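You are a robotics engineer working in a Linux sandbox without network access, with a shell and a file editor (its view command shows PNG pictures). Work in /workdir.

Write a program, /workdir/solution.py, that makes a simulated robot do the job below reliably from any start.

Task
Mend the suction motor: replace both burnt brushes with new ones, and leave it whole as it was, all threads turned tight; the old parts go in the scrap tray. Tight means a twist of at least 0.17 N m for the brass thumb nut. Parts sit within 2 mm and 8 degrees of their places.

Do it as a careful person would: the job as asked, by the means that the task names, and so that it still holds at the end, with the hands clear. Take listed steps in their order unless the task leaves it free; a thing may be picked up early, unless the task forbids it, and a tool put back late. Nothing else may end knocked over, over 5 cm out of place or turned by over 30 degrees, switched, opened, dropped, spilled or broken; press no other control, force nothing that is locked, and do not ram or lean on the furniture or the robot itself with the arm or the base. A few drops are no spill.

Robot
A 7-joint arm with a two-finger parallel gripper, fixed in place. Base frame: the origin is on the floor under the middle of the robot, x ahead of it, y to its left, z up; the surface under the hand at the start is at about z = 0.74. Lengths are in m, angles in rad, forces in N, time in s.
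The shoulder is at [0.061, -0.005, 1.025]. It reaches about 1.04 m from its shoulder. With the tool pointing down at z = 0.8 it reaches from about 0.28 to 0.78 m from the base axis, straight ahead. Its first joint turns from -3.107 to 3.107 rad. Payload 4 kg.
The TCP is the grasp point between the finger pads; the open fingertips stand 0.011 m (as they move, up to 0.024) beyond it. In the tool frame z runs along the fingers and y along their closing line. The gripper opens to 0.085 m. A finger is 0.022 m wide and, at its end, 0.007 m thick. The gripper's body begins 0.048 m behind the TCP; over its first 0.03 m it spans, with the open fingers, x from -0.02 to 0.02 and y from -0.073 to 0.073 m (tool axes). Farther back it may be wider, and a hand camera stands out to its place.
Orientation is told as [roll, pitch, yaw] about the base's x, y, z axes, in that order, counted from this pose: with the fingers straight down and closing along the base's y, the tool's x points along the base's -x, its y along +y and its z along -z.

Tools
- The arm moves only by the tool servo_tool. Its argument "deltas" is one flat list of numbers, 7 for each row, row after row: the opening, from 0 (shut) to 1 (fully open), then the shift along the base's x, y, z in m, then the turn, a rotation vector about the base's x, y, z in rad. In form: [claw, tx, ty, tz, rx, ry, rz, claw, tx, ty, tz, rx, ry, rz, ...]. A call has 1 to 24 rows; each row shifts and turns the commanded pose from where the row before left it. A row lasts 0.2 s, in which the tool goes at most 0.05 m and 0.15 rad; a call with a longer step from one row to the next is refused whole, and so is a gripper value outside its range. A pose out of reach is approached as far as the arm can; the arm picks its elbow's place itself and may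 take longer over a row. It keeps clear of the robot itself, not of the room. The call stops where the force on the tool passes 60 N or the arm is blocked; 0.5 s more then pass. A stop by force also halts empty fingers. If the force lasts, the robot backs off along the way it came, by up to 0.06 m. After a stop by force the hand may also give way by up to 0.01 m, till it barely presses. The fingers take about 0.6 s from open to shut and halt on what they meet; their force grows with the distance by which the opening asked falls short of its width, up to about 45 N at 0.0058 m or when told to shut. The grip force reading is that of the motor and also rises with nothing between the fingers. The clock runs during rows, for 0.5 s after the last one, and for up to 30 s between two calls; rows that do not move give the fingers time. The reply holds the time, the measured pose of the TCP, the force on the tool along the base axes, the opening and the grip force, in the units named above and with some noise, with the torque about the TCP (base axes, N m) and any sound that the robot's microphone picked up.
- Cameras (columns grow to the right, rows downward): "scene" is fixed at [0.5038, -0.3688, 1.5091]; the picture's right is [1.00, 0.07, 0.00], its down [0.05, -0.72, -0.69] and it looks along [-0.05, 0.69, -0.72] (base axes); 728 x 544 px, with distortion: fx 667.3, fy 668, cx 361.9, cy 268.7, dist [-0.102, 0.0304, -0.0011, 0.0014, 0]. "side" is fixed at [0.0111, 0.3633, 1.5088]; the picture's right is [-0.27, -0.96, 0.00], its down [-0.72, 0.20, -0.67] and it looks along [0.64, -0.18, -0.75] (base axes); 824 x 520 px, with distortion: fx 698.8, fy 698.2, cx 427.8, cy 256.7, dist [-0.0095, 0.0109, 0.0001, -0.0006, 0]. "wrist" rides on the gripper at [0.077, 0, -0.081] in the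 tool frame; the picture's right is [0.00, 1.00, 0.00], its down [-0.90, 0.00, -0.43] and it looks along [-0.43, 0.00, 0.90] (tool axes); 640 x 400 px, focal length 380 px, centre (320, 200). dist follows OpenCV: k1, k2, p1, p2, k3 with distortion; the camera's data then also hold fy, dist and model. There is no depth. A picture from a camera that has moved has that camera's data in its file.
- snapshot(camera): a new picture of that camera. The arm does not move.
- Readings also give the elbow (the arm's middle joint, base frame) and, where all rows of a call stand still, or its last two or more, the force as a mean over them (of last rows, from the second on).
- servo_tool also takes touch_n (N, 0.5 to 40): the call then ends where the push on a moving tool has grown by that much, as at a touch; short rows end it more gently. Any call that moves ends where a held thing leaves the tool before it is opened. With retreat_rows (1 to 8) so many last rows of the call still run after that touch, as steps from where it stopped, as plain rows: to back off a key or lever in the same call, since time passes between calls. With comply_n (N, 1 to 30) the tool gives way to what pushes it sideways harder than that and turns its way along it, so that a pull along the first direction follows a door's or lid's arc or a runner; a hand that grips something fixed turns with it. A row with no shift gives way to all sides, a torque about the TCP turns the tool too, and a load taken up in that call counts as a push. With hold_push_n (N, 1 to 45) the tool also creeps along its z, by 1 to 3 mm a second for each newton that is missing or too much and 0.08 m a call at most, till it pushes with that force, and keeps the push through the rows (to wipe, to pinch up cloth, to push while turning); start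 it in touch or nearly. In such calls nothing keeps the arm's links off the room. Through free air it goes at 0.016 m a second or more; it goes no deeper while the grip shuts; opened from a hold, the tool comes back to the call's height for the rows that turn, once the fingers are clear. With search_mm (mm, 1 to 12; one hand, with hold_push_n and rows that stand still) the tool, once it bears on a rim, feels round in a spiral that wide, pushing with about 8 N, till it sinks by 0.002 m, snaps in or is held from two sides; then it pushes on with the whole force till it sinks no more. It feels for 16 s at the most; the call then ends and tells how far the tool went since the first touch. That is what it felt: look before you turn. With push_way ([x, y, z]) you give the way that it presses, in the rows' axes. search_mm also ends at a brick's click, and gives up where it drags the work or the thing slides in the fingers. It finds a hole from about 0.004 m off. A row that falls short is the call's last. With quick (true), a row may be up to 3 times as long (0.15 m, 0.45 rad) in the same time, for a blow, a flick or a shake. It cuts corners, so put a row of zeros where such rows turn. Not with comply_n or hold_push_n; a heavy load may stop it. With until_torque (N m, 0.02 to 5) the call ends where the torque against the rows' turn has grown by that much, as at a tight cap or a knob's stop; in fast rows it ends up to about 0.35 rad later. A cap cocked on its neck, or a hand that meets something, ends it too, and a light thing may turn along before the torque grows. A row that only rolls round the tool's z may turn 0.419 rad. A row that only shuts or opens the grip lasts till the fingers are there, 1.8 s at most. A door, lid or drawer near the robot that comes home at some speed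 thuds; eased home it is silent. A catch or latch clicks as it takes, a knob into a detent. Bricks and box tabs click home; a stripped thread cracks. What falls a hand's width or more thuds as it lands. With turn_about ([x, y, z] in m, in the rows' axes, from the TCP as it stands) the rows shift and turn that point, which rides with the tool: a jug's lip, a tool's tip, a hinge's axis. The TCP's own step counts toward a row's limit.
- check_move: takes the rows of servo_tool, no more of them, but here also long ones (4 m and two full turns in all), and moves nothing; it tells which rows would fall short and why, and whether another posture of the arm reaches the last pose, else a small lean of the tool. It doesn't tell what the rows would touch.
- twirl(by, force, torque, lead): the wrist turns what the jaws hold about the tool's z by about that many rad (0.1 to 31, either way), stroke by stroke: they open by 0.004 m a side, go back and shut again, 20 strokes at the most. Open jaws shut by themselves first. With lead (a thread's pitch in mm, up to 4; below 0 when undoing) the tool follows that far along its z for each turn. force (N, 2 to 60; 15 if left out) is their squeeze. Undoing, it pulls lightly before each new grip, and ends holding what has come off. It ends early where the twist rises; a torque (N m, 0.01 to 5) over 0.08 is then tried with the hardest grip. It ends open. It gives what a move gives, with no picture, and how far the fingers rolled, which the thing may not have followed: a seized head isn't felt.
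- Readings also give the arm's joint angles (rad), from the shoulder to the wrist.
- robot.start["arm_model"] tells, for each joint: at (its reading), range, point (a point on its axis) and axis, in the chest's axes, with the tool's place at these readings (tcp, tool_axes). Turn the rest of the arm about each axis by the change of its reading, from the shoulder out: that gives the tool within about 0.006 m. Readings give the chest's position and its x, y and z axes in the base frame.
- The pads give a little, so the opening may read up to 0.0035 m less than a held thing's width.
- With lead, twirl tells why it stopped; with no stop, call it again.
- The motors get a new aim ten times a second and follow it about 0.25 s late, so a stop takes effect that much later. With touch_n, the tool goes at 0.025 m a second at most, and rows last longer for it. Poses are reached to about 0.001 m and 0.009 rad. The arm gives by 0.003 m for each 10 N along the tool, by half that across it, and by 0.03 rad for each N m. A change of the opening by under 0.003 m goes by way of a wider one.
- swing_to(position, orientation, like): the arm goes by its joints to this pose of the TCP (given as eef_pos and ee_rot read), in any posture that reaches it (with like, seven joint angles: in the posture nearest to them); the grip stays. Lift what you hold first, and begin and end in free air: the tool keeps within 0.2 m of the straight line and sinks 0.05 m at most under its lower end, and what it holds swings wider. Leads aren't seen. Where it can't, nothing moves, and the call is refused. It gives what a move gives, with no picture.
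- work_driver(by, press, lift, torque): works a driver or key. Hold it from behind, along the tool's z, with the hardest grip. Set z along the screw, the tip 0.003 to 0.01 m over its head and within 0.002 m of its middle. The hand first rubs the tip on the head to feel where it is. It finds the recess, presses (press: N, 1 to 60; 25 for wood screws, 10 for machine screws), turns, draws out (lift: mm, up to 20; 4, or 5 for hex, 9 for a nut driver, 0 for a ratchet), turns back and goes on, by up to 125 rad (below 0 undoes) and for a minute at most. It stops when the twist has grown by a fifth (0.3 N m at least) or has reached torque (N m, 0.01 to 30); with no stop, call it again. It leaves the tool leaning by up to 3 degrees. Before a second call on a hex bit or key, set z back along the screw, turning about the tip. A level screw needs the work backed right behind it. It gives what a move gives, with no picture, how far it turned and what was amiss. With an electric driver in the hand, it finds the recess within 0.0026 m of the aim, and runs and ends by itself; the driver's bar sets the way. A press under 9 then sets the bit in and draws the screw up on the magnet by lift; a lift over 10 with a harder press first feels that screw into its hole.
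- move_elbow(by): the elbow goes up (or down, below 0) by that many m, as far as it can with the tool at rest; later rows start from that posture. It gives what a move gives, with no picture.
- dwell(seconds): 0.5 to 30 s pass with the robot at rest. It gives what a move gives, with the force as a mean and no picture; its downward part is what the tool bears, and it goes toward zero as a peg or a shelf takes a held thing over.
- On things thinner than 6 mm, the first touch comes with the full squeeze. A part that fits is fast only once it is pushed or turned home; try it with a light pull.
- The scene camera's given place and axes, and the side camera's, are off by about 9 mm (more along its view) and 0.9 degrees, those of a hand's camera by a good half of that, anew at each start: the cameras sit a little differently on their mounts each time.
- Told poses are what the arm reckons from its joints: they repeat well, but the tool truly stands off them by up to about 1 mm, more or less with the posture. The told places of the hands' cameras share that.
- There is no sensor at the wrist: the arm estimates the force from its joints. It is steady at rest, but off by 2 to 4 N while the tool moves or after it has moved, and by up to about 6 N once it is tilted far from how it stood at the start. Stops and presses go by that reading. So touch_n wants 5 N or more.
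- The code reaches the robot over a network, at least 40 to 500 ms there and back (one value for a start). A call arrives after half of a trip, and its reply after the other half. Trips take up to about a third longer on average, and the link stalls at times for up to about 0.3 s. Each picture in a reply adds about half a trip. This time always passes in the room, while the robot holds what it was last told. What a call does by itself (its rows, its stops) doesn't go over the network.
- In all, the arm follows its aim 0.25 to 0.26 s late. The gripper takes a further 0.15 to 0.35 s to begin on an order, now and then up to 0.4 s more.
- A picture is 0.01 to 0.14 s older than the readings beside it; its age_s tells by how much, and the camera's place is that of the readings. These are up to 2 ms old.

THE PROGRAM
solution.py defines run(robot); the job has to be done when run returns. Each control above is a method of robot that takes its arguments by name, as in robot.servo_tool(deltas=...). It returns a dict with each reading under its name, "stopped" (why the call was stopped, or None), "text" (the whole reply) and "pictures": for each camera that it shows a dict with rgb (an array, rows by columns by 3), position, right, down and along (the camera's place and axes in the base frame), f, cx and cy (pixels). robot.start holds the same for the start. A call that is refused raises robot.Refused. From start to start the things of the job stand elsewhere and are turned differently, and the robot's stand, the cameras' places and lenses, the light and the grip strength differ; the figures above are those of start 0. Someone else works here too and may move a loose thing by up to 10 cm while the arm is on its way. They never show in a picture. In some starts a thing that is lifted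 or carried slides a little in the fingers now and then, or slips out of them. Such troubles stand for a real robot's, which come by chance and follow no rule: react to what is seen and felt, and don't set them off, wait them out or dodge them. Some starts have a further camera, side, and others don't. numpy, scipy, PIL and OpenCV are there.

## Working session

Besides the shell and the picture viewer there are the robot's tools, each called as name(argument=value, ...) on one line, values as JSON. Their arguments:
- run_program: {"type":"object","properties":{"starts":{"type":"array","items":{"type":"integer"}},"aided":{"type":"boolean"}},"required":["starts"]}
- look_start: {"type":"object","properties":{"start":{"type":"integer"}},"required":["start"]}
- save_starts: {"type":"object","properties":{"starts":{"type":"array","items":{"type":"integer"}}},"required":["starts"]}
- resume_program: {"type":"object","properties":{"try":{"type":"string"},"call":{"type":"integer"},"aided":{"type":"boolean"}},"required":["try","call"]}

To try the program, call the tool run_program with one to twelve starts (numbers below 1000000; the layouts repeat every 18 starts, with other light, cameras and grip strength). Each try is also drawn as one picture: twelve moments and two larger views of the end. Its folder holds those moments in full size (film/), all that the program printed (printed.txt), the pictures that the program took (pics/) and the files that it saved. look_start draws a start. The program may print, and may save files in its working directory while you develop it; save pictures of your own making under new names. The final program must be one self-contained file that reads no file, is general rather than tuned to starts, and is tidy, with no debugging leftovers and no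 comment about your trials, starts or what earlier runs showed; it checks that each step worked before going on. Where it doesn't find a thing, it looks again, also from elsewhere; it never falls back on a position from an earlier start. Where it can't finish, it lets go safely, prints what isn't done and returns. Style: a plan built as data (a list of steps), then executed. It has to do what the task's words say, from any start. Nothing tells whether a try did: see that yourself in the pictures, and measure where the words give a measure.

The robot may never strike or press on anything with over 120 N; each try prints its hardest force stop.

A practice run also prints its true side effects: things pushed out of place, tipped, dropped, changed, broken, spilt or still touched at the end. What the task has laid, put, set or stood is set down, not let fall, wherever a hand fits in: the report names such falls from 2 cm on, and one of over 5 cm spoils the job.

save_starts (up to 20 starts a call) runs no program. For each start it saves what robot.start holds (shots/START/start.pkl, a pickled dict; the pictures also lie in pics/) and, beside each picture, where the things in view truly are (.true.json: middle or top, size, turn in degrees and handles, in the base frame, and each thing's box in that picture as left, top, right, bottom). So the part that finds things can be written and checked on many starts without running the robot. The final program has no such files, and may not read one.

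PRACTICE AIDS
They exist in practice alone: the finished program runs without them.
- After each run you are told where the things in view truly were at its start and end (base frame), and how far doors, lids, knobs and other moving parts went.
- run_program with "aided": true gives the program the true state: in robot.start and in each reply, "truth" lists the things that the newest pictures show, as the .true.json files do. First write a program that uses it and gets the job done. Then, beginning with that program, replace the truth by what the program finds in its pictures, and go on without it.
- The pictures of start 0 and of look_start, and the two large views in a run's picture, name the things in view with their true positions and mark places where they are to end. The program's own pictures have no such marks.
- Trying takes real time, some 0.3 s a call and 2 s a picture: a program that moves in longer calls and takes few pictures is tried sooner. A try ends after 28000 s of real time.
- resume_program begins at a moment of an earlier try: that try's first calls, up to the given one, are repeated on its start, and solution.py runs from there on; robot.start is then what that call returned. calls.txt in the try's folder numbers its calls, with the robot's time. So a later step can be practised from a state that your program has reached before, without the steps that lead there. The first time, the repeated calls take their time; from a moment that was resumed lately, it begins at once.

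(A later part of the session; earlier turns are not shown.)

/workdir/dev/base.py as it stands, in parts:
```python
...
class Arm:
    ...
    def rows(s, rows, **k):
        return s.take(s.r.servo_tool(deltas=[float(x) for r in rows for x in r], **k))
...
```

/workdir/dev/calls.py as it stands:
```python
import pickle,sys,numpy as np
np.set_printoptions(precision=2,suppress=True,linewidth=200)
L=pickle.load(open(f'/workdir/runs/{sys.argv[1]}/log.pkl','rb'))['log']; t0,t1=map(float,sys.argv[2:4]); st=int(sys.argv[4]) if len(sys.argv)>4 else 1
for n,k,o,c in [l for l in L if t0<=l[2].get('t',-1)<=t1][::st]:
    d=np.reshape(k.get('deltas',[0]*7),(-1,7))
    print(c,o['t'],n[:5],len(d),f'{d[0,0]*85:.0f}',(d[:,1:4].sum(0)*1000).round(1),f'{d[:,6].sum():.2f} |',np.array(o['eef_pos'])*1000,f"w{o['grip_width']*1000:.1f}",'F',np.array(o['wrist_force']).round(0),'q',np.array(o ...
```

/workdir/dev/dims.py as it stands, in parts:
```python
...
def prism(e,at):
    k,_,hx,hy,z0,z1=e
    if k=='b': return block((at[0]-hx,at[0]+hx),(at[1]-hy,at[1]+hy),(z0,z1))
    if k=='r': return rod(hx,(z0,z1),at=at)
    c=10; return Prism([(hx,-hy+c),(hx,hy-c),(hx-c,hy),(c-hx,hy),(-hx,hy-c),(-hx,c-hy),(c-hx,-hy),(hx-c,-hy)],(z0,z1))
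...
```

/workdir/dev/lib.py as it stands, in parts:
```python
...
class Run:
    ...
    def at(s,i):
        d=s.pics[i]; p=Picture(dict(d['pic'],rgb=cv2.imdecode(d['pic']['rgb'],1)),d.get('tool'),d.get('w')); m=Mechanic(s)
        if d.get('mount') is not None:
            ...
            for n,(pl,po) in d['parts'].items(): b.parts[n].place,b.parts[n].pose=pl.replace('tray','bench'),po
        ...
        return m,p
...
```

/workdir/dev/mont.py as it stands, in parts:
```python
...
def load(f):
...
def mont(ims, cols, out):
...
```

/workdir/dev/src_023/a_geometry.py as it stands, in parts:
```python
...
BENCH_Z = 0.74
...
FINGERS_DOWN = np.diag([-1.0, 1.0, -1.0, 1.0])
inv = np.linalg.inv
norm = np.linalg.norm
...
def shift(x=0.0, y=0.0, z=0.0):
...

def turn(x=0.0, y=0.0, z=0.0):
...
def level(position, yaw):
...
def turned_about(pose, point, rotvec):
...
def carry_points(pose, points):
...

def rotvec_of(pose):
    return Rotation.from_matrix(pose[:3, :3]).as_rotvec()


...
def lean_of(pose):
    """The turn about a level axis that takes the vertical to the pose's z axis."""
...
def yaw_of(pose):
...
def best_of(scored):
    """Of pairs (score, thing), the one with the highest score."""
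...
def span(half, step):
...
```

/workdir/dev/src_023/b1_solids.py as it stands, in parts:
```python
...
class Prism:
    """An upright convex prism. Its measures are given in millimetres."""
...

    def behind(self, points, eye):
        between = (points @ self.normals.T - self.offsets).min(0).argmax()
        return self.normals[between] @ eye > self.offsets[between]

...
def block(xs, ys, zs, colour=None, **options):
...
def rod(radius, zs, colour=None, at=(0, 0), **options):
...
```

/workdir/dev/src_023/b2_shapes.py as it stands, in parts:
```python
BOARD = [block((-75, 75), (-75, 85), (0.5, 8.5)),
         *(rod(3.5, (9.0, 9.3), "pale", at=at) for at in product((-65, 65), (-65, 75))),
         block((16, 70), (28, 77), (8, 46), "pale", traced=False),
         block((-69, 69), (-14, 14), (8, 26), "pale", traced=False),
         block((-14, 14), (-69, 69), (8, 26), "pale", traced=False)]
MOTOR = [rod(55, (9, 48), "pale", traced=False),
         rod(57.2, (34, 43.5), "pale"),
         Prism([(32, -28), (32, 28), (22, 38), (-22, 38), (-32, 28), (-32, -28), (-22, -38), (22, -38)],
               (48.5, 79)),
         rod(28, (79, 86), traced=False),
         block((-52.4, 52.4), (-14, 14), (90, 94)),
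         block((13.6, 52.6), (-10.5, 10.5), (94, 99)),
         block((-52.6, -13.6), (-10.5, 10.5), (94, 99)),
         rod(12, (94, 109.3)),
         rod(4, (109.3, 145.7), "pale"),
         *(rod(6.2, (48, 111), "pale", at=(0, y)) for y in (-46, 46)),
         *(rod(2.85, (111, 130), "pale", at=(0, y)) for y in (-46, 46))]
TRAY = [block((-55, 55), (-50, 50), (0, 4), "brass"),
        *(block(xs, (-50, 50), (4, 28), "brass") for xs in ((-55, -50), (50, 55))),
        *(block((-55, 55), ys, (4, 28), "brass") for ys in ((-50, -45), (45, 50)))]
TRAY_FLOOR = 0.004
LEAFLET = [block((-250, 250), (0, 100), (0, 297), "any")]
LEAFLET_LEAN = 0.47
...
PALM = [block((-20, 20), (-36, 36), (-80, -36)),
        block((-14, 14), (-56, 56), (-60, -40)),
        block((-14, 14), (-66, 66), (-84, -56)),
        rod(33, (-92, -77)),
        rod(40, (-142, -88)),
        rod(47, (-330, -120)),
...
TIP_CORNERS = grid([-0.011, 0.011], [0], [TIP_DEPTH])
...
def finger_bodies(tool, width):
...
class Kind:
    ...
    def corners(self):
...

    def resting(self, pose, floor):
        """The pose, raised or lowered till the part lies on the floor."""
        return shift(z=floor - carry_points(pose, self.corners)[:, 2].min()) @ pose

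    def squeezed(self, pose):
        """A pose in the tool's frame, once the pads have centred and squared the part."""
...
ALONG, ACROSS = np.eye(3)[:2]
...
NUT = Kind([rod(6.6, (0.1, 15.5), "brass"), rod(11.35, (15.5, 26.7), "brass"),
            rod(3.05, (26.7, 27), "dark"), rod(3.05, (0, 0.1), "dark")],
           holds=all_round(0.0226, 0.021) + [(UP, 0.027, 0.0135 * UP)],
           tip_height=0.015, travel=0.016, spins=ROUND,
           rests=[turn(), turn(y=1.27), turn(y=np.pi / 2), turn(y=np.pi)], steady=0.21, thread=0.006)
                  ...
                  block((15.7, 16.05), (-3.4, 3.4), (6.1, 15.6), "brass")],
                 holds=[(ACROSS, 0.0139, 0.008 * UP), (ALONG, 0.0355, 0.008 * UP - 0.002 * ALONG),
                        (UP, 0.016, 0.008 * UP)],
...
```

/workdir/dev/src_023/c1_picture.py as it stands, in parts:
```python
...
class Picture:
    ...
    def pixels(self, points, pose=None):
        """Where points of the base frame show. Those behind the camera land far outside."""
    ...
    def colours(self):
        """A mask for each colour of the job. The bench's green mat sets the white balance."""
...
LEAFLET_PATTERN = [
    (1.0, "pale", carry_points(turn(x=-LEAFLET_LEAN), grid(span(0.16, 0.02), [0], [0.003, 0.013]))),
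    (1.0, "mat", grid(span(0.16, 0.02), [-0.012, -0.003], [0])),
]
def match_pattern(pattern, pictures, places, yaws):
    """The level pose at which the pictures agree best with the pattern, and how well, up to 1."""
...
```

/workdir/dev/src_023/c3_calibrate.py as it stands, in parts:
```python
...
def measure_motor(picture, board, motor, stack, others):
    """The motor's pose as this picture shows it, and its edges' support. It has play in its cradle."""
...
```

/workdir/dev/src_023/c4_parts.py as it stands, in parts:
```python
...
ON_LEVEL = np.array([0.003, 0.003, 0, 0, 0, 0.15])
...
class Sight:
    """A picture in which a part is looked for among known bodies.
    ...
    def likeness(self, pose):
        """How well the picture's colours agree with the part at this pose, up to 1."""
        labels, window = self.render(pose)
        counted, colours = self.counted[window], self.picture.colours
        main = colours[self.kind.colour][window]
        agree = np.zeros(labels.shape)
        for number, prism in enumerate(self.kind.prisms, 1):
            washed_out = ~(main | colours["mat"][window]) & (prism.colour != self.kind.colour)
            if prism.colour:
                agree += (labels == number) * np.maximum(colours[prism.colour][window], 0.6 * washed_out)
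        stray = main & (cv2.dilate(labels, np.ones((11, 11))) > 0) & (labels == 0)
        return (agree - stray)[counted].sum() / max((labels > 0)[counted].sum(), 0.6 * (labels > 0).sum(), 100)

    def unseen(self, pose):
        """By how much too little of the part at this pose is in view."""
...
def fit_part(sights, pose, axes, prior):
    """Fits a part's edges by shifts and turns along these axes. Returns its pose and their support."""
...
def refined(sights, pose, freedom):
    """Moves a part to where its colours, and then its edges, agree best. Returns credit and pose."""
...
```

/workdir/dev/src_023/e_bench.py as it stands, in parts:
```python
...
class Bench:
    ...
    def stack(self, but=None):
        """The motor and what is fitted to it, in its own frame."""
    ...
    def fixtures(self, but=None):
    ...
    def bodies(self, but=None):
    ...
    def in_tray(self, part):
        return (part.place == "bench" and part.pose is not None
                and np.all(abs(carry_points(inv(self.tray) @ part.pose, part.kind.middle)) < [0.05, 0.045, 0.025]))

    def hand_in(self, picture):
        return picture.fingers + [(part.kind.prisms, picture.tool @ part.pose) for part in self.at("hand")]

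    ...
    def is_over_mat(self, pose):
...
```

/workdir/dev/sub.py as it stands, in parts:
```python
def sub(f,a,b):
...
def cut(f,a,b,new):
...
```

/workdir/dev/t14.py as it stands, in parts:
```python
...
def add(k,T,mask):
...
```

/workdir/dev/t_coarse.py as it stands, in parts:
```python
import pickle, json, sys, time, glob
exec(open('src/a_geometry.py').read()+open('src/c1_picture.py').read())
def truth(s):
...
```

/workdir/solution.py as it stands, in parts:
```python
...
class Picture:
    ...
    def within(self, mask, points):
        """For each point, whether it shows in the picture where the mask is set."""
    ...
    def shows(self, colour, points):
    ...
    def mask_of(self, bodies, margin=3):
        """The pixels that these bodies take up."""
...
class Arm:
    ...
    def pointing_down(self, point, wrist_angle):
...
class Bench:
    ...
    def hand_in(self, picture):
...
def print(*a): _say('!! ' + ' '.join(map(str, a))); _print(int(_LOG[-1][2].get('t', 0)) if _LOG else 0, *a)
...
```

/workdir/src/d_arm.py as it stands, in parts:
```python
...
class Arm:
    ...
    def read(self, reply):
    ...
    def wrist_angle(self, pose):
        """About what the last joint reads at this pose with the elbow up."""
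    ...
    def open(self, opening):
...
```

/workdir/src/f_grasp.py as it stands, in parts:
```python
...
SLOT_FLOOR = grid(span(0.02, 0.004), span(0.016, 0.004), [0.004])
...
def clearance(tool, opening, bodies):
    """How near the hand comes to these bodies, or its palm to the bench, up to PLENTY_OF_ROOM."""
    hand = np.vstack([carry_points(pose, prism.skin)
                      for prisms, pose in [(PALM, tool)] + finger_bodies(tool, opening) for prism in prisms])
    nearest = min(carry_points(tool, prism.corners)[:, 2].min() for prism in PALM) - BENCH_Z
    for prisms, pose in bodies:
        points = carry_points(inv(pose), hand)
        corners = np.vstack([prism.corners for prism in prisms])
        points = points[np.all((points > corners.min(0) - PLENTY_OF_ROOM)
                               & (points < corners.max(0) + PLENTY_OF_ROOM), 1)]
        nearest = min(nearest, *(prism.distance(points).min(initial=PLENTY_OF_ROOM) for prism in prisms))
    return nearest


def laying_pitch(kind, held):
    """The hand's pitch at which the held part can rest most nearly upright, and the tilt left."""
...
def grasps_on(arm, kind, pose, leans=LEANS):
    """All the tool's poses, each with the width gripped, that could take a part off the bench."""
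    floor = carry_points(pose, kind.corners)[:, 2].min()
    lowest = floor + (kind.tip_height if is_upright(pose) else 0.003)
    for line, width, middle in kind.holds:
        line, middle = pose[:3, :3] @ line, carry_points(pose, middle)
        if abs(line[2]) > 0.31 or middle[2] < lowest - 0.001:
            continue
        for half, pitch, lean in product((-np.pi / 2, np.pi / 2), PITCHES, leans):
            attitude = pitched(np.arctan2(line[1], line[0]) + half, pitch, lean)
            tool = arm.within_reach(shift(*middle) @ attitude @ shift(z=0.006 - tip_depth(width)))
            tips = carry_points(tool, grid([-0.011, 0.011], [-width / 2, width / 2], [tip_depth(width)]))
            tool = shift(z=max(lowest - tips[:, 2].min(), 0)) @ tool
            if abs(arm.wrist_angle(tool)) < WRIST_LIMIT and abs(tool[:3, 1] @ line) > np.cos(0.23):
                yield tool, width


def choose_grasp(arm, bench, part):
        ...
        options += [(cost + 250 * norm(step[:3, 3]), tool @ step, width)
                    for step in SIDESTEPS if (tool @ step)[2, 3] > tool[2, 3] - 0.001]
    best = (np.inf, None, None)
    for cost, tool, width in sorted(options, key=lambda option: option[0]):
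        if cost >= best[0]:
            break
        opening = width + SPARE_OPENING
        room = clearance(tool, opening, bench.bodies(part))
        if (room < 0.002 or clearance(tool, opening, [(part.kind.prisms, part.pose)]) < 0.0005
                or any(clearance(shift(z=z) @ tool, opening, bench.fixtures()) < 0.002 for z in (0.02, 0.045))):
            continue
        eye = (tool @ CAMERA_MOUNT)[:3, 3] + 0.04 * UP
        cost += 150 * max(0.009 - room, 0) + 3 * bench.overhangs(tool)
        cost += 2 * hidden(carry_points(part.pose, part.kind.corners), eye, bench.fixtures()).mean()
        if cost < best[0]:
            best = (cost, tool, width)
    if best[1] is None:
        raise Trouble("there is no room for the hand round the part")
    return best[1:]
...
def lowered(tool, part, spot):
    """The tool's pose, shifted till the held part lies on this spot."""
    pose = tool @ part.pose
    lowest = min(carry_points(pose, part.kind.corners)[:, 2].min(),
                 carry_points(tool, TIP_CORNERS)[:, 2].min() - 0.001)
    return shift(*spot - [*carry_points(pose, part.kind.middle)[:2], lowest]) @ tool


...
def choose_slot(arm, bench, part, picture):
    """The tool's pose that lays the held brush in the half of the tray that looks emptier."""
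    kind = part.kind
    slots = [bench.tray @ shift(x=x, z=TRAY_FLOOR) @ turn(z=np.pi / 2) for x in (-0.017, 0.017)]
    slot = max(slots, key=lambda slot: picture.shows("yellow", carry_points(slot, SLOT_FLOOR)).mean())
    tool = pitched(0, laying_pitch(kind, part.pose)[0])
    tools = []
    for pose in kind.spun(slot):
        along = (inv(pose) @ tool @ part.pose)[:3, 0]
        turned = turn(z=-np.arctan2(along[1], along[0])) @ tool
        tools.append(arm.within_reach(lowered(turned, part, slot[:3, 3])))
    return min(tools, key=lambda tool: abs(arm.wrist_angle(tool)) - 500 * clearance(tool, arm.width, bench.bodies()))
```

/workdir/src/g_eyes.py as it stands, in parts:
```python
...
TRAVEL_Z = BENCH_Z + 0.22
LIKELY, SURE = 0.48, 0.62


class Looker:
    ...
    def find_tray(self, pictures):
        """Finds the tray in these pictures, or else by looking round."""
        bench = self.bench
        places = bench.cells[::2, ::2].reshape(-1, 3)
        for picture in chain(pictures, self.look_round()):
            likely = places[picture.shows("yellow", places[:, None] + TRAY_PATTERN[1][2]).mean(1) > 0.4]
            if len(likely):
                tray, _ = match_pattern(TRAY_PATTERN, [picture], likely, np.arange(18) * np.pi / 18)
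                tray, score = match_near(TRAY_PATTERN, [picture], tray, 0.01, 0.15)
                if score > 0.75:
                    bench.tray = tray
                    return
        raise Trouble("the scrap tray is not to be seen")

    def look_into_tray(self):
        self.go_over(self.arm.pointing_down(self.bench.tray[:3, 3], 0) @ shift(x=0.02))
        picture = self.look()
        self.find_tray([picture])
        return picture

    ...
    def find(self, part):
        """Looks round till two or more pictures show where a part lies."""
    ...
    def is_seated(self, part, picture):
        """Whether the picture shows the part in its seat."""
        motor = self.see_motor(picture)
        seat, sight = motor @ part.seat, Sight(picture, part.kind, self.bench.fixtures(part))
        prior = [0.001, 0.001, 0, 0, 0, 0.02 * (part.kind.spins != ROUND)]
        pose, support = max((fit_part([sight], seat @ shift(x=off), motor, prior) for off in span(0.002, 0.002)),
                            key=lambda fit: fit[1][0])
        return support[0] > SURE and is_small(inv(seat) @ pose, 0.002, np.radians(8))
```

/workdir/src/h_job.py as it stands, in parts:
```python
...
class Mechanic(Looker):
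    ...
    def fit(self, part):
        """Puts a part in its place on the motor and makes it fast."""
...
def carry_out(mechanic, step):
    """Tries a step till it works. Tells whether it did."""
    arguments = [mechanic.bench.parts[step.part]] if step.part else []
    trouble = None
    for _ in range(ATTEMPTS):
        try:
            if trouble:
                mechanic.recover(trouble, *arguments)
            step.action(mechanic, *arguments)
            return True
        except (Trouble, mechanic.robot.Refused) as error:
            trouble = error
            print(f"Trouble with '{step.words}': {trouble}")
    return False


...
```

```bash
cd /workdir && python3 dev/calls.py 023_start45 502 509;  python3 dev/calls.py 023_start45 538 544; python3 - <<'E'
exec(open('/workdir/dev/lib.py').read())
ims=[]
for r,j in (('023_start51',29),('023_start51',31),('023_start45',31)):
    m,p=Run(r).at(j); im=p.rgb[...,::-1].astype(np.uint8).copy(); mk=np.dstack([p.colours['yellow']*255,p.colours['yellow']*255,p.colours['brown']*255]).astype(np.uint8)
    for x in (-.017,.017):
        for q in p.pixels(carry_points(m.bench.tray@shift(x=x,z=TRAY_FLOOR)@turn(z=np.pi/2),SLOT_FLOOR)): cv2.circle(mk,(int(q[0]),int(q[1])),1,(255,0,255))
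    ims+=[im,mk]
mont(ims[:5],3,'/workdir/dev/v.jpg')
E
```

```text
204 502.4 servo 2 44 [  0.3   0.6 -32.1] 0.00 | [582.7 145.8 785.2] w44.8 F [-0. -0. -1.] q [-0.87  1.26  0.61  1.41] e1.21 
205 503.9 servo 3 44 [  0.    0.1 -11. ] 0.00 | [583.  145.9 774.2] w44.8 F [-1. -0. -0.] q [-0.86  1.27  0.62  1.41] e1.21 
206 506.1 servo 1 0 [0. 0. 0.] 0.00 | [583.3 145.9 775. ] w32.3 F [ 0. -1.  1.] q [-0.86  1.26  0.62  1.41] e1.21 
207 507.7 servo 1 44 [0. 0. 0.] 0.00 | [583.1 146.  774. ] w44.8 F [ 1.  0. -2.] q [-0.86  1.27  0.62  1.41] e1.21 
223 539.2 servo 3 44 [  0.    0.  -11.1] 0.00 | [580.6 145.8 773.7] w44.8 F [-0. -2. -0.] q [-0.31  1.29  0.09 -1.39] e1.26 
224 541.4 servo 1 0 [0. 0. 0.] 0.00 | [581.1 146.  775.4] w32.3 F [ 1. -2.  2.] q [-0.31  1.29  0.09 -1.39] e1.26 
225 543.0 servo 1 44 [0. 0. 0.] 0.00 | [580.3 145.8 774.5] w44.8 F [-1. -1. -0.] q [-0.31  1.29  0.09 -1.39] e1.26 
```

View /workdir/dev/v.jpg

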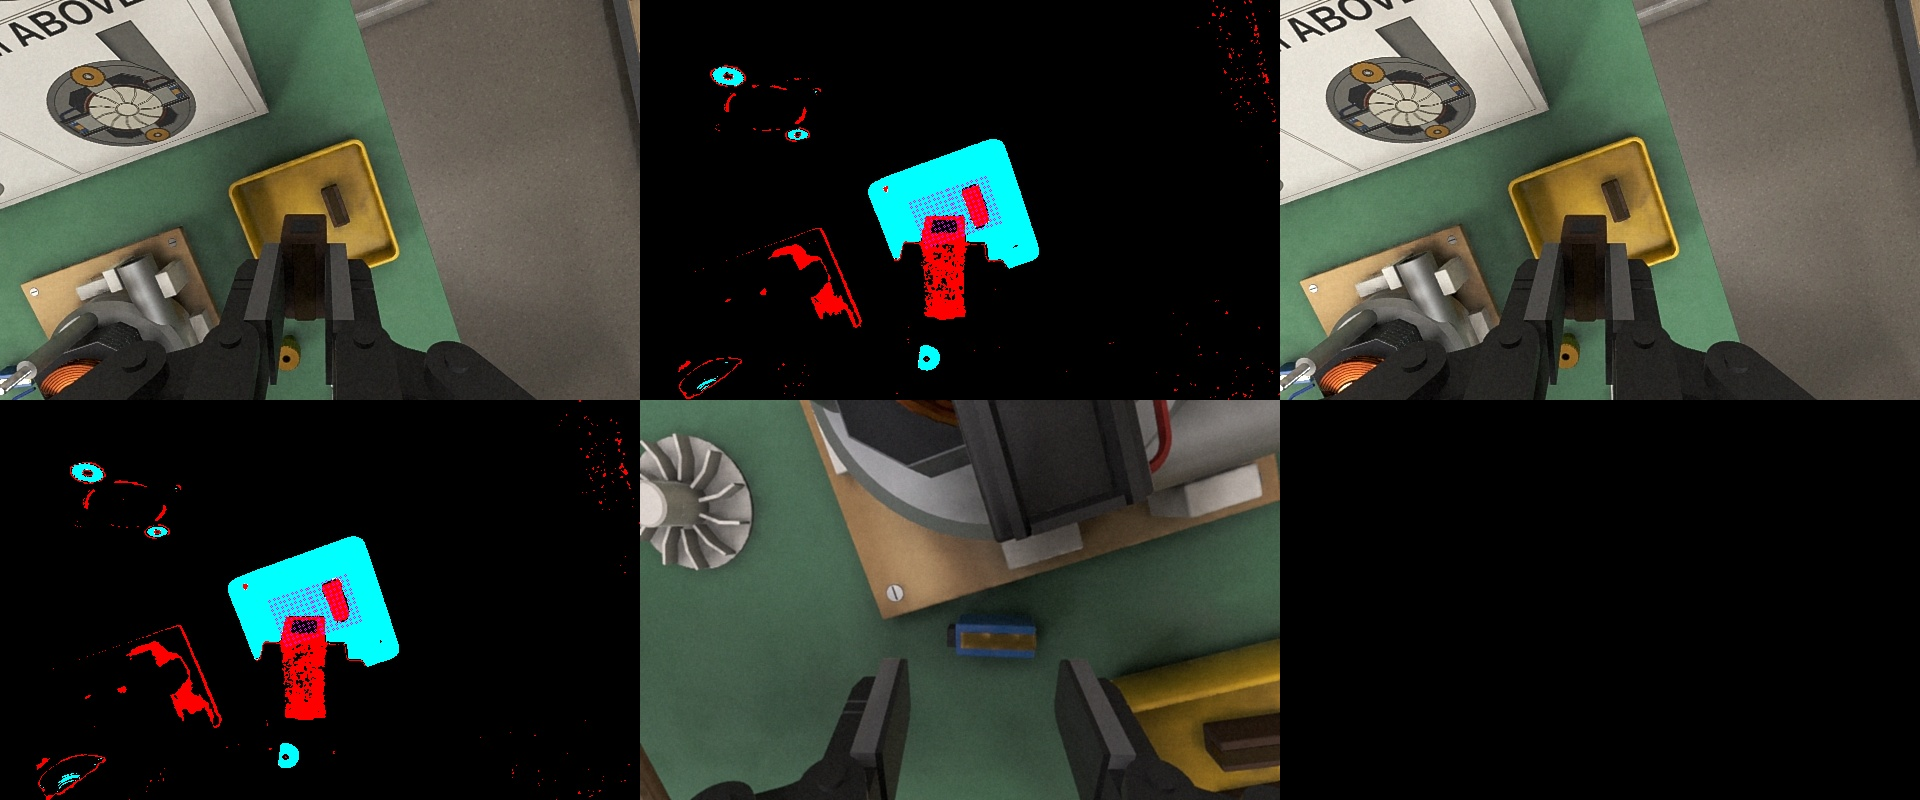

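```bash
cd /workdir && for r in 023_start46:690:900 023_start47:195:320 023_start50:570:680; do IFS=: read a b c <<< $r; echo $a; awk -v b=$b -v c=$c '$1>=b && $1<=c' runs/$a/trace.txt | cut -c1-125 | grep -v -e 'identified' -e 'pic#' -e 'anywhere  -> False' -e measure_motor -e ' feel ' -e choose_parking | head -34; done; grep -h 'out of reach' runs/023*/trace.txt | head; grep -c resync runs/023*/trace.txt | tr '\n' ' '
```

```text
023_start46
 690.1 is_seated  -> True
 690.1 == screw the second thumb nut tight
 690.1 choose_grasp  -> <497.7 364.5 778.7 y-145.6 l0.0,0.0v> 0.0226
 695.8 see_loose <515.5 399.6 751.3 y46.0 l-64.7,62.5> -> 
 695.8 choose_grasp  -> <527.5 412.0 768.7 y-134.0 l8.6,-8.3v> 0.0226
 701.1 see_loose <524.5 411.5 751.3 y56.5 l-75.0,49.7> -> 
 701.1 choose_grasp  -> <534.0 425.9 768.7 y-123.5 l10.0,-6.6v> 0.0226
 706.3 see_loose <524.9 411.6 751.3 y56.3 l-74.8,50.0> -> 
 706.3 choose_grasp  -> <534.5 426.0 768.7 y-123.7 l10.0,-6.7v> 0.0226
 713.7 measure_held  -> 0.86 <-21.0 0.2 12.8 y179.9 l0.1,78.7>
 722.3    call 352 [0.5445, 0.3516, 0.9605] heard: thud
 722.3 !! Trouble with 'screw the second thumb nut tight': the part slipped out of the fingers
 732.2 see_anywhere <514.5 416.8 746.2 y33.0 l-39.7,61.0> -> True
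 732.2 choose_grasp  -> <528.2 425.7 769.7 y-147.0 l6.5,-10.1v> 0.0226
 737.1 see_loose <513.6 415.9 746.3 y33.2 l-39.9,60.9> -> 
 737.1 choose_grasp  -> <527.3 424.9 769.8 y-146.8 l6.6,-10.0v> 0.0226
 744.6 measure_held  -> 0.92 <-21.2 0.0 18.9 y-179.9 l-0.1,94.5>
 747.6    call 368 [0.528, 0.4256, 0.9404] stopped in row 10: the held thing left the tool; the commanded pose is now the mea
 747.6 !! Trouble with 'screw the second thumb nut tight': the part slipped out of the fingers
 750.9    resync in move call 371 <528.0 425.6 960.0 y-146.6 l6.9,-10.2v> <527.5 424.6 957.4 y-146.6 l6.7,-9.9v>
 757.3 see_anywhere <531.0 353.7 752.0 y64.5 l-81.3,38.7> -> True
 757.3 choose_grasp  -> <540.0 372.7 769.7 y-115.5 l0.0,0.0v> 0.0226
 761.9 see_loose <530.7 353.2 751.3 y64.7 l-81.4,38.5> -> 
 761.9 choose_grasp  -> <539.7 372.2 769.1 y-115.3 l0.0,0.0v> 0.0226
 769.2 measure_held  -> 0.89 <-21.4 0.2 17.6 y-180.0 l-0.0,90.1>
 775.2 measure_held  -> 0.92 <-21.3 0.1 17.6 y-180.0 l-0.0,90.5>
 783.4 see_loose <548.2 407.2 746.3 y126.4 l-58.6,-43.1> -> 
 783.4 choose_grasp  -> <534.1 426.4 769.8 y-53.6 l-9.7,-7.1v> 0.0226
 789.0 see_loose <548.2 407.2 746.3 y126.7 l-58.3,-43.5> -> 
 789.0 choose_grasp  -> <534.0 426.2 769.8 y-53.3 l-9.6,-7.2v> 0.0226
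 795.8 measure_held  -> 0.87 <-18.3 0.0 29.0 y-180.0 l0.0,-61.2v>
 798.0    call 404 [0.5345, 0.4273, 0.883] stopped in row 7: the held thing left the tool; the commanded pose is now the meas
 798.0 !! Trouble with 'screw the second thumb nut tight': the part slipped out of the fingers
 801.6    resync in move call 407 <534.5 427.3 960.0 y-53.5 l-9.5,-7.3v> <533.6 426.3 957.7 y-53.4 l-9.5,-7.2v>
023_start47
 200.9 measure_held  -> 0.81 <0.4 0.2 39.3 y0.0 l-0.1,-0.2v>
 205.5    call 97 [0.5327, 0.0157, 0.9598] heard: thud
 205.5    call 97 [0.5327, 0.0157, 0.9598] stopped in row 9: the held thing left the tool; the commanded pose is now the meas
 205.5 !! Trouble with 'undo the first thumb nut': the part slipped out of the fingers
 214.1 see_anywhere <625.9 -21.5 752.6 y122.4 l-76.0,-48.2> -> True
 214.1 choose_grasp  -> <605.4 6.4 769.8 y116.8 l-37.8,-34.3v> 0.0226
 219.9 see_loose <624.7 -21.0 751.3 y121.5 l-76.7,-47.0> -> 
 219.9 choose_grasp  -> <602.8 9.3 770.7 y115.9 l-38.3,-33.8v> 0.0226
 225.9 !! Trouble with 'undo the first thumb nut': the fingers did not shut on the part
 234.6 see_anywhere <607.5 -30.9 744.7 y43.3 l-49.9,53.0> -> True
 234.6 choose_grasp  -> <604.9 -11.3 768.5 y130.5 l-33.4,-37.5v> 0.0270 cpu4.2
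 244.8 see_loose <607.3 -30.0 746.3 y42.0 l-48.7,54.1> -> 
 244.8 choose_grasp  -> <605.1 -10.3 770.0 y129.2 l-34.3,-36.8v> 0.0270 cpu3.9
 255.4 measure_held  -> 0.72 <-5.7 14.1 25.5 y140.3 l90.0,0.1>
 262.6 measure_held  -> 0.78 <-5.5 14.5 25.4 y140.1 l90.3,-0.2>
 267.5 measure_held  -> 0.75 <-5.4 14.8 25.4 y140.1 l90.4,-0.3>
 275.6 see_loose <516.9 5.0 751.3 y65.6 l-82.0,37.2> -> 
 275.6 choose_grasp  -> <528.6 31.0 769.2 y-114.4 l-22.8,10.3v> 0.0226
 284.7 see_loose <516.9 4.2 751.3 y65.5 l-81.9,37.3> -> 
 284.7 choose_grasp  -> <528.7 30.2 769.2 y-114.5 l-22.8,10.4v> 0.0226
 292.1 measure_held  -> 0.92 <-19.3 0.2 27.8 y180.0 l-0.0,-65.1v>
 299.2    call 149 [0.5574, 0.0216, 0.9598] heard: thud
 299.2    call 149 [0.5574, 0.0216, 0.9598] stopped in row 16: the held thing left the tool; the commanded pose is now the me
 299.2 !! Trouble with 'undo the first thumb nut': the part slipped out of the fingers
 307.2 see_anywhere <401.3 -123.3 766.2 y3.1 l0.0,0.0v> -> True
 307.2 choose_grasp  -> <393.1 -130.4 768.8 y31.1 l24.6,-28.2v> 0.0226 cpu3.4
 318.0 see_loose <403.0 -121.5 767.0 y-2.1 l0.0,0.0v> -> 
 318.0 choose_grasp  -> <393.5 -126.5 768.6 y27.9 l17.3,-32.7v> 0.0226 cpu2.2
023_start50
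 573.7 see_loose <515.1 446.6 740.0 y-21.2 l0.0,0.0> -> 
 573.7 choose_grasp  -> <515.1 446.6 778.7 y-171.2 l0.0,0.0v> 0.0226
 580.9    call 285 [0.5155, 0.4462, 0.7951] stopped in row 10: the held thing left the tool; the commanded pose is now the me
 580.9 !! Trouble with 'screw the first thumb nut tight': the part slipped out of the fingers
 589.4 see_anywhere <514.3 447.4 746.2 y-78.7 l71.4,14.2> -> True
 589.4 choose_grasp  -> <518.9 424.1 769.8 y101.3 l11.8,2.3v> 0.0226
 596.1 see_loose <514.3 447.7 746.3 y-78.6 l71.3,14.3> -> 
 596.1 choose_grasp  -> <518.9 424.4 769.8 y101.4 l11.8,2.4v> 0.0226
 603.1 measure_held  -> 0.87 <-18.6 0.1 27.8 y180.0 l-0.1,-60.8v>
 609.1 measure_held  -> 0.89 <-18.9 0.2 27.9 y180.0 l-0.1,-61.2v>
 616.8 !! Trouble with 'screw the first thumb nut tight': the part is no longer where it was
 626.0 see_anywhere <567.8 448.8 740.9 y4.0 l0.0,0.0> -> True
 626.0 choose_grasp  -> <567.8 448.8 779.6 y-116.0 l0.0,0.0v> 0.0226
 631.4 see_loose <567.8 449.0 740.0 y4.0 l0.0,0.0> -> 
 631.4 choose_grasp  -> <567.8 449.0 778.7 y-116.0 l0.0,0.0v> 0.0226
 638.6 measure_held  -> 0.89 <-1.3 0.1 40.1 y-120.0 l0.0,-0.1v>
 646.2 measure_held  -> 0.87 <-1.4 0.1 40.3 y-120.0 l0.1,0.1v>
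 656.3    resync in wind_back call 333 <609.3 311.0 901.8 y-7.2 l0.0,0.4v> <610.7 311.0 901.1 y-7.0 l-0.1,0.4v>
runs/023_start40/trace.txt:3 runs/023_start41/trace.txt:3 runs/023_start42/trace.txt:4 runs/023_start43/trace.txt:8 runs/023_start44/trace.txt:1 runs/023_start45/trace.txt:6 runs/023_start46/trace.txt:5 runs/023_start47/trace.txt:2 runs/023_start48/trace.txt:3 runs/023_start49/trace.txt:1 runs/023_start50/trace.txt:8 runs/023_start51/trace.txt:9 
```

```bash
cd /workdir && python3 - <<'E'
exec(open('dev/sub.py').read())
sub('f_grasp.py','''    slot = max(slots, key=lambda slot: picture.shows("yellow", carry_points(slot, SLOT_FLOOR)).mean())
''','''    taken = ~picture.colours["yellow"] & ~picture.mask_of(bench.hand_in(picture))
    slot = min(slots, key=lambda slot: picture.within(taken, carry_points(slot, SLOT_FLOOR)).sum())
''')
sub('g_eyes.py','self.arm.pointing_down(self.bench.tray[:3, 3], 0) @ shift(x=0.02))','self.arm.pointing_down(self.bench.tray[:3, 3], 0) @ shift(x=-0.01))')
sub('b2_shapes.py','(ALONG, 0.0355,','(ALONG, 0.0343,')
sub('h_job.py','except (Trouble, mechanic.robot.Refused) as error:','except (Trouble, mechanic.robot.Refused, ValueError, cv2.error) as error:')
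E
dev/build.sh; awk 'length>108 {print FILENAME":"FNR": "$0}' src/*.py; python3 - <<'E'
import ast,re,collections
s=open('/workdir/solution.py').read(); t=ast.parse(s)
c=collections.Counter(re.findall(r'[A-Za-z_]\w*',s))
names=set()
for n in ast.walk(t):
    if isinstance(n,(ast.FunctionDef,ast.ClassDef)): names.add(n.name)
    if isinstance(n,ast.Name) and isinstance(n.ctx,ast.Store): names.add(n.id)
    if isinstance(n,ast.Attribute) and isinstance(n.ctx,ast.Store): names.add(n.attr)
    if isinstance(n,ast.alias): names.add(n.asname or n.name)
print('once:',[n for n in names if c[n]<2])
for f in ast.walk(t):
    if isinstance(f,ast.FunctionDef):
        st={n.id for n in ast.walk(f) if isinstance(n,ast.Name) and isinstance(n.ctx,ast.Store)}|{a.arg for a in f.args.args}
        ld={n.id for n in ast.walk(f) if isinstance(n,ast.Name) and isinstance(n.ctx,ast.Load)}
        u=st-ld-{'_','self'}
        if u: print(f.name,u)
E
```

```text
1732 solution.py
src/b1_solids.py:49:         rings = [(rim, z) for z in np.linspace(self.low, self.high, int((self.high - self.low) / 0.005) + 2)]
src/c1_picture.py:60:         outline = cv2.convexHull(((self.pixels(carry_points(pose, prism.corners)) - corner) * 16).astype(np.int32))
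src/c1_picture.py:144:     return level(places[columns[middle]], yaws[rows[middle]]), scores.max() / sum(max(w, 0) for w, _, _ in pattern)
src/c3_calibrate.py:10:         return [(picture, picture.pose, [(prisms, moved @ seat) for prisms, seat in stack], picture.fingers)]
src/c3_calibrate.py:44:     prior = [0.003] * 3 + [0.01] * 3 + [0.003, 0.003, 0.0001, 0.02] + ([0.0003] * 3 + [0.001] * 3) * len(pictures)
src/c3_calibrate.py:56:         return [(picture, picture.pose, bodies + [(BOARD, moved(board @ level((*x[6:8], 0), x[8]), x))], others)]
src/c4_parts.py:67:         return (agree - stray)[counted].sum() / max((labels > 0)[counted].sum(), 0.6 * (labels > 0).sum(), 100)
src/c4_parts.py:76:         return 0.6 * self.likeness(pose) + 0.35 * support + 0.05 * (pose[2, 2] > 0.9) - 0.5 * self.unseen(pose)
src/c4_parts.py:85:         main = np.argwhere(np.array([False] + [prism.colour == kind.colour for prism in kind.prisms])[labels])
src/c4_parts.py:110:             moved = shift(*change[:3]) @ turned_about(pose, carry_points(pose, sights[0].kind.middle), change[3:])
src/c4_parts.py:123:         lying = kind.resting(rest, BENCH_Z) if height is None else shift(z=height) @ rest @ shift(*-kind.middle)
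src/c4_parts.py:161:         seen = [(Sight(picture, kind, bodies, point), pixel) for picture, pixel in compress(lines, crossing)]
src/c4_parts.py:162:         seen.sort(key=lambda item: norm(item[0].picture.eye - point) + 2 * item[0].unseen(shift(*point - kind.middle)))
src/e_bench.py:51:                 and np.all(abs(carry_points(inv(self.tray) @ part.pose, part.kind.middle)) < [0.05, 0.045, 0.025]))
src/e_bench.py:85:         cost += (-1.0 if kind is NUT else 0.2) * carry_points(inv(self.motor), self.cells)[..., 1].clip(-0.1, 0.02)
src/f_grasp.py:23:                       for prisms, pose in [(PALM, tool)] + finger_bodies(tool, opening) for prism in prisms])
src/f_grasp.py:84:         cost = (2 * laying_pitch(part.kind, held)[1] + norm(lean_of(tool @ FINGERS_DOWN)) + 2 * abs(tool[2, 1])
src/f_grasp.py:98:                 or any(clearance(shift(z=z) @ tool, opening, bench.fixtures()) < 0.002 for z in (0.02, 0.045))):
src/f_grasp.py:161:     return min(tools, key=lambda tool: abs(arm.wrist_angle(tool)) - 500 * clearance(tool, arm.width, bench.bodies()))
src/g_eyes.py:82:         for half, height, back in ((0, 0.3, 0.04), (0, 0.2, 0.005), (np.pi, 0.2, 0.005), (np.pi, 0.3, 0.04)):
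src/g_eyes.py:94:         self.bench.leaflet, _ = match_pattern(LEAFLET_PATTERN, pictures, behind, yaw_of(motor) + span(0.2, 0.01))
src/g_eyes.py:123:         motor, support = measure_motor(picture, bench.board, bench.motor, bench.stack(), bench.hand_in(picture))
src/g_eyes.py:135:         credit, pose = refined([Sight(picture, kind, bodies, carry_points(before, kind.middle))], before, ON_LEVEL)
src/g_eyes.py:147:         _, part.pose = best_of(find for find in finds if find[0] > least and self.bench.is_over_mat(find[1]))
src/g_eyes.py:170:         pose, support = max((fit_part([sight], seat @ shift(x=off), motor, prior) for off in span(0.002, 0.002)),
src/h_job.py:15:         over = carry_points(pose, part.kind.corners)[:, 2].max() - carry_points(tool, TIP_CORNERS)[:, 2].min()
once: ['run']
```

```bash
cd /workdir && python3 - <<'E'
exec(open('dev/sub.py').read())
sub('a_geometry.py','''def rotvec_of(pose):''','''def heights_of(pose, points):
    return carry_points(pose, points)[:, 2]


def rotvec_of(pose):''')
sub('b1_solids.py','''        rings = [(rim, z) for z in np.linspace(self.low, self.high, int((self.high - self.low) / 0.005) + 2)]
''','''        count = int((self.high - self.low) / 0.005) + 2
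        rings = [(rim, z) for z in np.linspace(self.low, self.high, count)]
''')
sub('b1_solids.py','''    def behind(self, points, eye):
''','''    def behind(self, points, eye):
        """Whether the prism is behind the solid that has these corners."""
''')
sub('c1_picture.py','''        outline = cv2.convexHull(((self.pixels(carry_points(pose, prism.corners)) - corner) * 16).astype(np.int32))
        cv2.fillConvexPoly(canvas, outline, 1, shift=4)
''','''        pixels = self.pixels(carry_points(pose, prism.corners)) - corner
        cv2.fillConvexPoly(canvas, cv2.convexHull((pixels * 16).astype(np.int32)), 1, shift=4)
''')
sub('c1_picture.py','''    return level(places[columns[middle]], yaws[rows[middle]]), scores.max() / sum(max(w, 0) for w, _, _ in pattern)
''','''    full_score = sum(max(weight, 0) for weight, _, _ in pattern)
    return level(places[columns[middle]], yaws[rows[middle]]), scores.max() / full_score
''')
sub('c3_calibrate.py','''        return [(picture, picture.pose, [(prisms, moved @ seat) for prisms, seat in stack], picture.fingers)]
''','''        bodies = [(prisms, moved @ seat) for prisms, seat in stack]
        return [(picture, picture.pose, bodies, picture.fingers)]
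''')
sub('c3_calibrate.py','''    prior = [0.003] * 3 + [0.01] * 3 + [0.003, 0.003, 0.0001, 0.02] + ([0.0003] * 3 + [0.001] * 3) * len(pictures)
''','''    prior = ([0.003] * 3 + [0.01] * 3                         # the mount
             + [0.003, 0.003, 0.0001, 0.02]                   # the motor
             + ([0.0003] * 3 + [0.001] * 3) * len(pictures))  # the tool's pose at each picture
''')
sub('c3_calibrate.py','''        return [(picture, picture.pose, bodies + [(BOARD, moved(board @ level((*x[6:8], 0), x[8]), x))], others)]
''','''        bodies.append((BOARD, moved(board @ level((*x[6:8], 0), x[8]), x)))
        return [(picture, picture.pose, bodies, others)]
''')
sub('c4_parts.py','''        stray = main & (cv2.dilate(labels, np.ones((11, 11))) > 0) & (labels == 0)
        return (agree - stray)[counted].sum() / max((labels > 0)[counted].sum(), 0.6 * (labels > 0).sum(), 100)
''','''        drawn = labels > 0
        stray = main & (cv2.dilate(labels, np.ones((11, 11))) > 0) & ~drawn
        return (agree - stray)[counted].sum() / max(drawn[counted].sum(), 0.6 * drawn.sum(), 100)
''')
sub('c4_parts.py','''        return 0.6 * self.likeness(pose) + 0.35 * support + 0.05 * (pose[2, 2] > 0.9) - 0.5 * self.unseen(pose)
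''','''        standing = pose[2, 2] > 0.9
        return 0.6 * self.likeness(pose) + 0.35 * support + 0.05 * standing - 0.5 * self.unseen(pose)
''')
sub('c4_parts.py','''        main = np.argwhere(np.array([False] + [prism.colour == kind.colour for prism in kind.prisms])[labels])
''','''        is_main = np.array([False] + [prism.colour == kind.colour for prism in kind.prisms])
        main = np.argwhere(is_main[labels])
''')
sub('c4_parts.py','''            moved = shift(*change[:3]) @ turned_about(pose, carry_points(pose, sights[0].kind.middle), change[3:])
''','''            middle = carry_points(pose, sights[0].kind.middle)
            moved = shift(*change[:3]) @ turned_about(pose, middle, change[3:])
''')
sub('c4_parts.py','''        lying = kind.resting(rest, BENCH_Z) if height is None else shift(z=height) @ rest @ shift(*-kind.middle)
''','''        if height is None:
            lying = shift(z=BENCH_Z - heights_of(rest, kind.corners).min()) @ rest
        else:
            lying = shift(z=height) @ rest @ shift(*-kind.middle)
''')
sub('b2_shapes.py','''    def resting(self, pose, floor):
        """The pose, raised or lowered till the part lies on the floor."""
        return shift(z=floor - carry_points(pose, self.corners)[:, 2].min()) @ pose

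''','')
sub('c4_parts.py','''        seen = [(Sight(picture, kind, bodies, point), pixel) for picture, pixel in compress(lines, crossing)]
        seen.sort(key=lambda item: norm(item[0].picture.eye - point) + 2 * item[0].unseen(shift(*point - kind.middle)))
''','''        there = shift(*point - kind.middle)
        seen = [(Sight(picture, kind, bodies, point), pixel)
                for picture, pixel in compress(lines, crossing)]
        seen.sort(key=lambda item: norm(item[0].picture.eye - point) + 2 * item[0].unseen(there))
''')
cut('e_bench.py','        return (part.place == "bench" and part.pose is not None','    def hand_in','''        if part.place != "bench" or part.pose is None:
            return False
        middle = carry_points(inv(self.tray) @ part.pose, part.kind.middle)
        return np.all(abs(middle) < [0.05, 0.045, 0.025])

''')
sub('e_bench.py','''        cost += (-1.0 if kind is NUT else 0.2) * carry_points(inv(self.motor), self.cells)[..., 1].clip(-0.1, 0.02)
''','''        toward_back = carry_points(inv(self.motor), self.cells)[..., 1].clip(-0.1, 0.02)
        cost += (-1.0 if kind is NUT else 0.2) * toward_back
''')
sub('f_grasp.py','''    hand = np.vstack([carry_points(pose, prism.skin)
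                      for prisms, pose in [(PALM, tool)] + finger_bodies(tool, opening) for prism in prisms])
    nearest = min(carry_points(tool, prism.corners)[:, 2].min() for prism in PALM) - BENCH_Z
''','''    pieces = [(PALM, tool)] + finger_bodies(tool, opening)
    hand = np.vstack([carry_points(pose, prism.skin) for prisms, pose in pieces for prism in prisms])
    nearest = min(heights_of(tool, prism.corners).min() for prism in PALM) - BENCH_Z
''')
sub('f_grasp.py','''        cost = (2 * laying_pitch(part.kind, held)[1] + norm(lean_of(tool @ FINGERS_DOWN)) + 2 * abs(tool[2, 1])
''','''        cost = (2 * laying_pitch(part.kind, held)[1]
                + norm(lean_of(tool @ FINGERS_DOWN)) + 2 * abs(tool[2, 1])
''')
sub('f_grasp.py','''        if (room < 0.002 or clearance(tool, opening, [(part.kind.prisms, part.pose)]) < 0.0005
                or any(clearance(shift(z=z) @ tool, opening, bench.fixtures()) < 0.002 for z in (0.02, 0.045))):
''','''        approach = [shift(z=height) @ tool for height in (0.02, 0.045)]
        if (room < 0.002 or clearance(tool, opening, [(part.kind.prisms, part.pose)]) < 0.0005
                or any(clearance(above, opening, bench.fixtures()) < 0.002 for above in approach)):
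''')
sub('f_grasp.py','''    return min(tools, key=lambda tool: abs(arm.wrist_angle(tool)) - 500 * clearance(tool, arm.width, bench.bodies()))
''','''    return best_of((500 * clearance(tool, arm.width, bench.bodies()) - abs(arm.wrist_angle(tool)), tool)
                   for tool in tools)[1]
''')
sub('f_grasp.py','floor = carry_points(pose, kind.corners)[:, 2].min()','floor = heights_of(pose, kind.corners).min()')
sub('f_grasp.py','''    lowest = min(carry_points(pose, part.kind.corners)[:, 2].min(),
                 carry_points(tool, TIP_CORNERS)[:, 2].min() - 0.001)
''','''    lowest = min(heights_of(pose, part.kind.corners).min(), heights_of(tool, TIP_CORNERS).min() - 0.001)
''')
sub('g_eyes.py','''        for half, height, back in ((0, 0.3, 0.04), (0, 0.2, 0.005), (np.pi, 0.2, 0.005), (np.pi, 0.3, 0.04)):
''','''        for half, height, back in SURVEY_VIEWS:
''')
sub('g_eyes.py','''LIKELY, SURE = 0.48, 0.62
''','''LIKELY, SURE = 0.48, 0.62
SURVEY_VIEWS = [(0, 0.3, 0.04), (0, 0.2, 0.005), (np.pi, 0.2, 0.005), (np.pi, 0.3, 0.04)]
''')
sub('g_eyes.py','''        self.bench.leaflet, _ = match_pattern(LEAFLET_PATTERN, pictures, behind, yaw_of(motor) + span(0.2, 0.01))
''','''        yaws = yaw_of(motor) + span(0.2, 0.01)
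        self.bench.leaflet, _ = match_pattern(LEAFLET_PATTERN, pictures, behind, yaws)
''')
sub('g_eyes.py','''        bench = self.bench
        motor, support = measure_motor(picture, bench.board, bench.motor, bench.stack(), bench.hand_in(picture))
''','''        bench, hand = self.bench, self.bench.hand_in(picture)
        motor, support = measure_motor(picture, bench.board, bench.motor, bench.stack(), hand)
''')
sub('g_eyes.py','''        credit, pose = refined([Sight(picture, kind, bodies, carry_points(before, kind.middle))], before, ON_LEVEL)
''','''        sight = Sight(picture, kind, bodies, carry_points(before, kind.middle))
        credit, pose = refined([sight], before, ON_LEVEL)
''')
sub('g_eyes.py','''        _, part.pose = best_of(find for find in finds if find[0] > least and self.bench.is_over_mat(find[1]))
''','''        _, part.pose = best_of((credit, pose) for credit, pose in finds
                               if credit > least and self.bench.is_over_mat(pose))
''')
cut('g_eyes.py','        pose, support = max((fit_part','        return support[0]','''        fits = [fit_part([sight], seat @ shift(x=off), motor, prior) for off in span(0.002, 0.002)]
        pose, support = max(fits, key=lambda fit: fit[1][0])
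''')
sub('h_job.py','over = carry_points(pose, part.kind.corners)[:, 2].max() - carry_points(tool, TIP_CORNERS)[:, 2].min()','over = heights_of(pose, part.kind.corners).max() - heights_of(tool, TIP_CORNERS).min()')
cut('b2_shapes.py','BOARD = [','TRAY = [','''BOARD = [
    block((-75, 75), (-75, 85), (0.5, 8.5)),
    *(rod(3.5, (9.0, 9.3), "pale", at=at) for at in product((-65, 65), (-65, 75))),  # screws
    block((16, 70), (28, 77), (8, 46), "pale", traced=False),  # outlet pipe
    block((-69, 69), (-14, 14), (8, 26), "pale", traced=False),  # cradle
    block((-14, 14), (-69, 69), (8, 26), "pale", traced=False),
]
MOTOR = [
    rod(55, (9, 48), "pale", traced=False),  # blower housing
    rod(57.2, (34, 43.5), "pale"),
    Prism([(32, -28), (32, 28), (22, 38), (-22, 38), (-32, 28), (-32, -28), (-22, -38), (22, -38)],
          (48.5, 79)),  # stator
    rod(28, (79, 86), traced=False),  # windings
    block((-52.4, 52.4), (-14, 14), (90, 94)),  # brush holders
    block((13.6, 52.6), (-10.5, 10.5), (94, 99)),
    block((-52.6, -13.6), (-10.5, 10.5), (94, 99)),
    rod(12, (94, 109.3)),  # commutator
    rod(4, (109.3, 145.7), "pale"),  # shaft
    *(rod(6.2, (48, 111), "pale", at=(0, y)) for y in (-46, 46)),  # pillars
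    *(rod(2.85, (111, 130), "pale", at=(0, y)) for y in (-46, 46)),  # studs
]
''')
E
grep -n 'resting' src/*.py; dev/build.sh dev; awk 'length>108 {print FILENAME":"FNR": "$0}' src/*.py; python3 dev/t16.py runs/023_start45 | cut -c1-300 | tail -5; python3 dev/t15.py '021_start28:21:bracket'
```

```text
1830 solution.py
021_start28:21:bracket 14 [0.87 err[-0.71  0.18  0.28] tilt 0/0] . . cpu 4.9Traceback (most recent call last):
  File "/workdir/dev/t16.py", line 13, in <module>
    s+=' None' if q.pose is None else ' %.2f e%.1f t%.0f'%(next(c for c,po in C if po is q.pose),1000*min(norm(t[0]-carry_points(q.pose,q.kind.middle)) for t in T),np.degrees(norm(lean_of(q.pose))))
                                                                                                      ~~~^^^^^^^^^^^^^^^^^^^^^^^^^^^^^^^^^^^^^^^^^^^^^^^^^^^^^^^^^^
ValueError: min() iterable argument is empty
```

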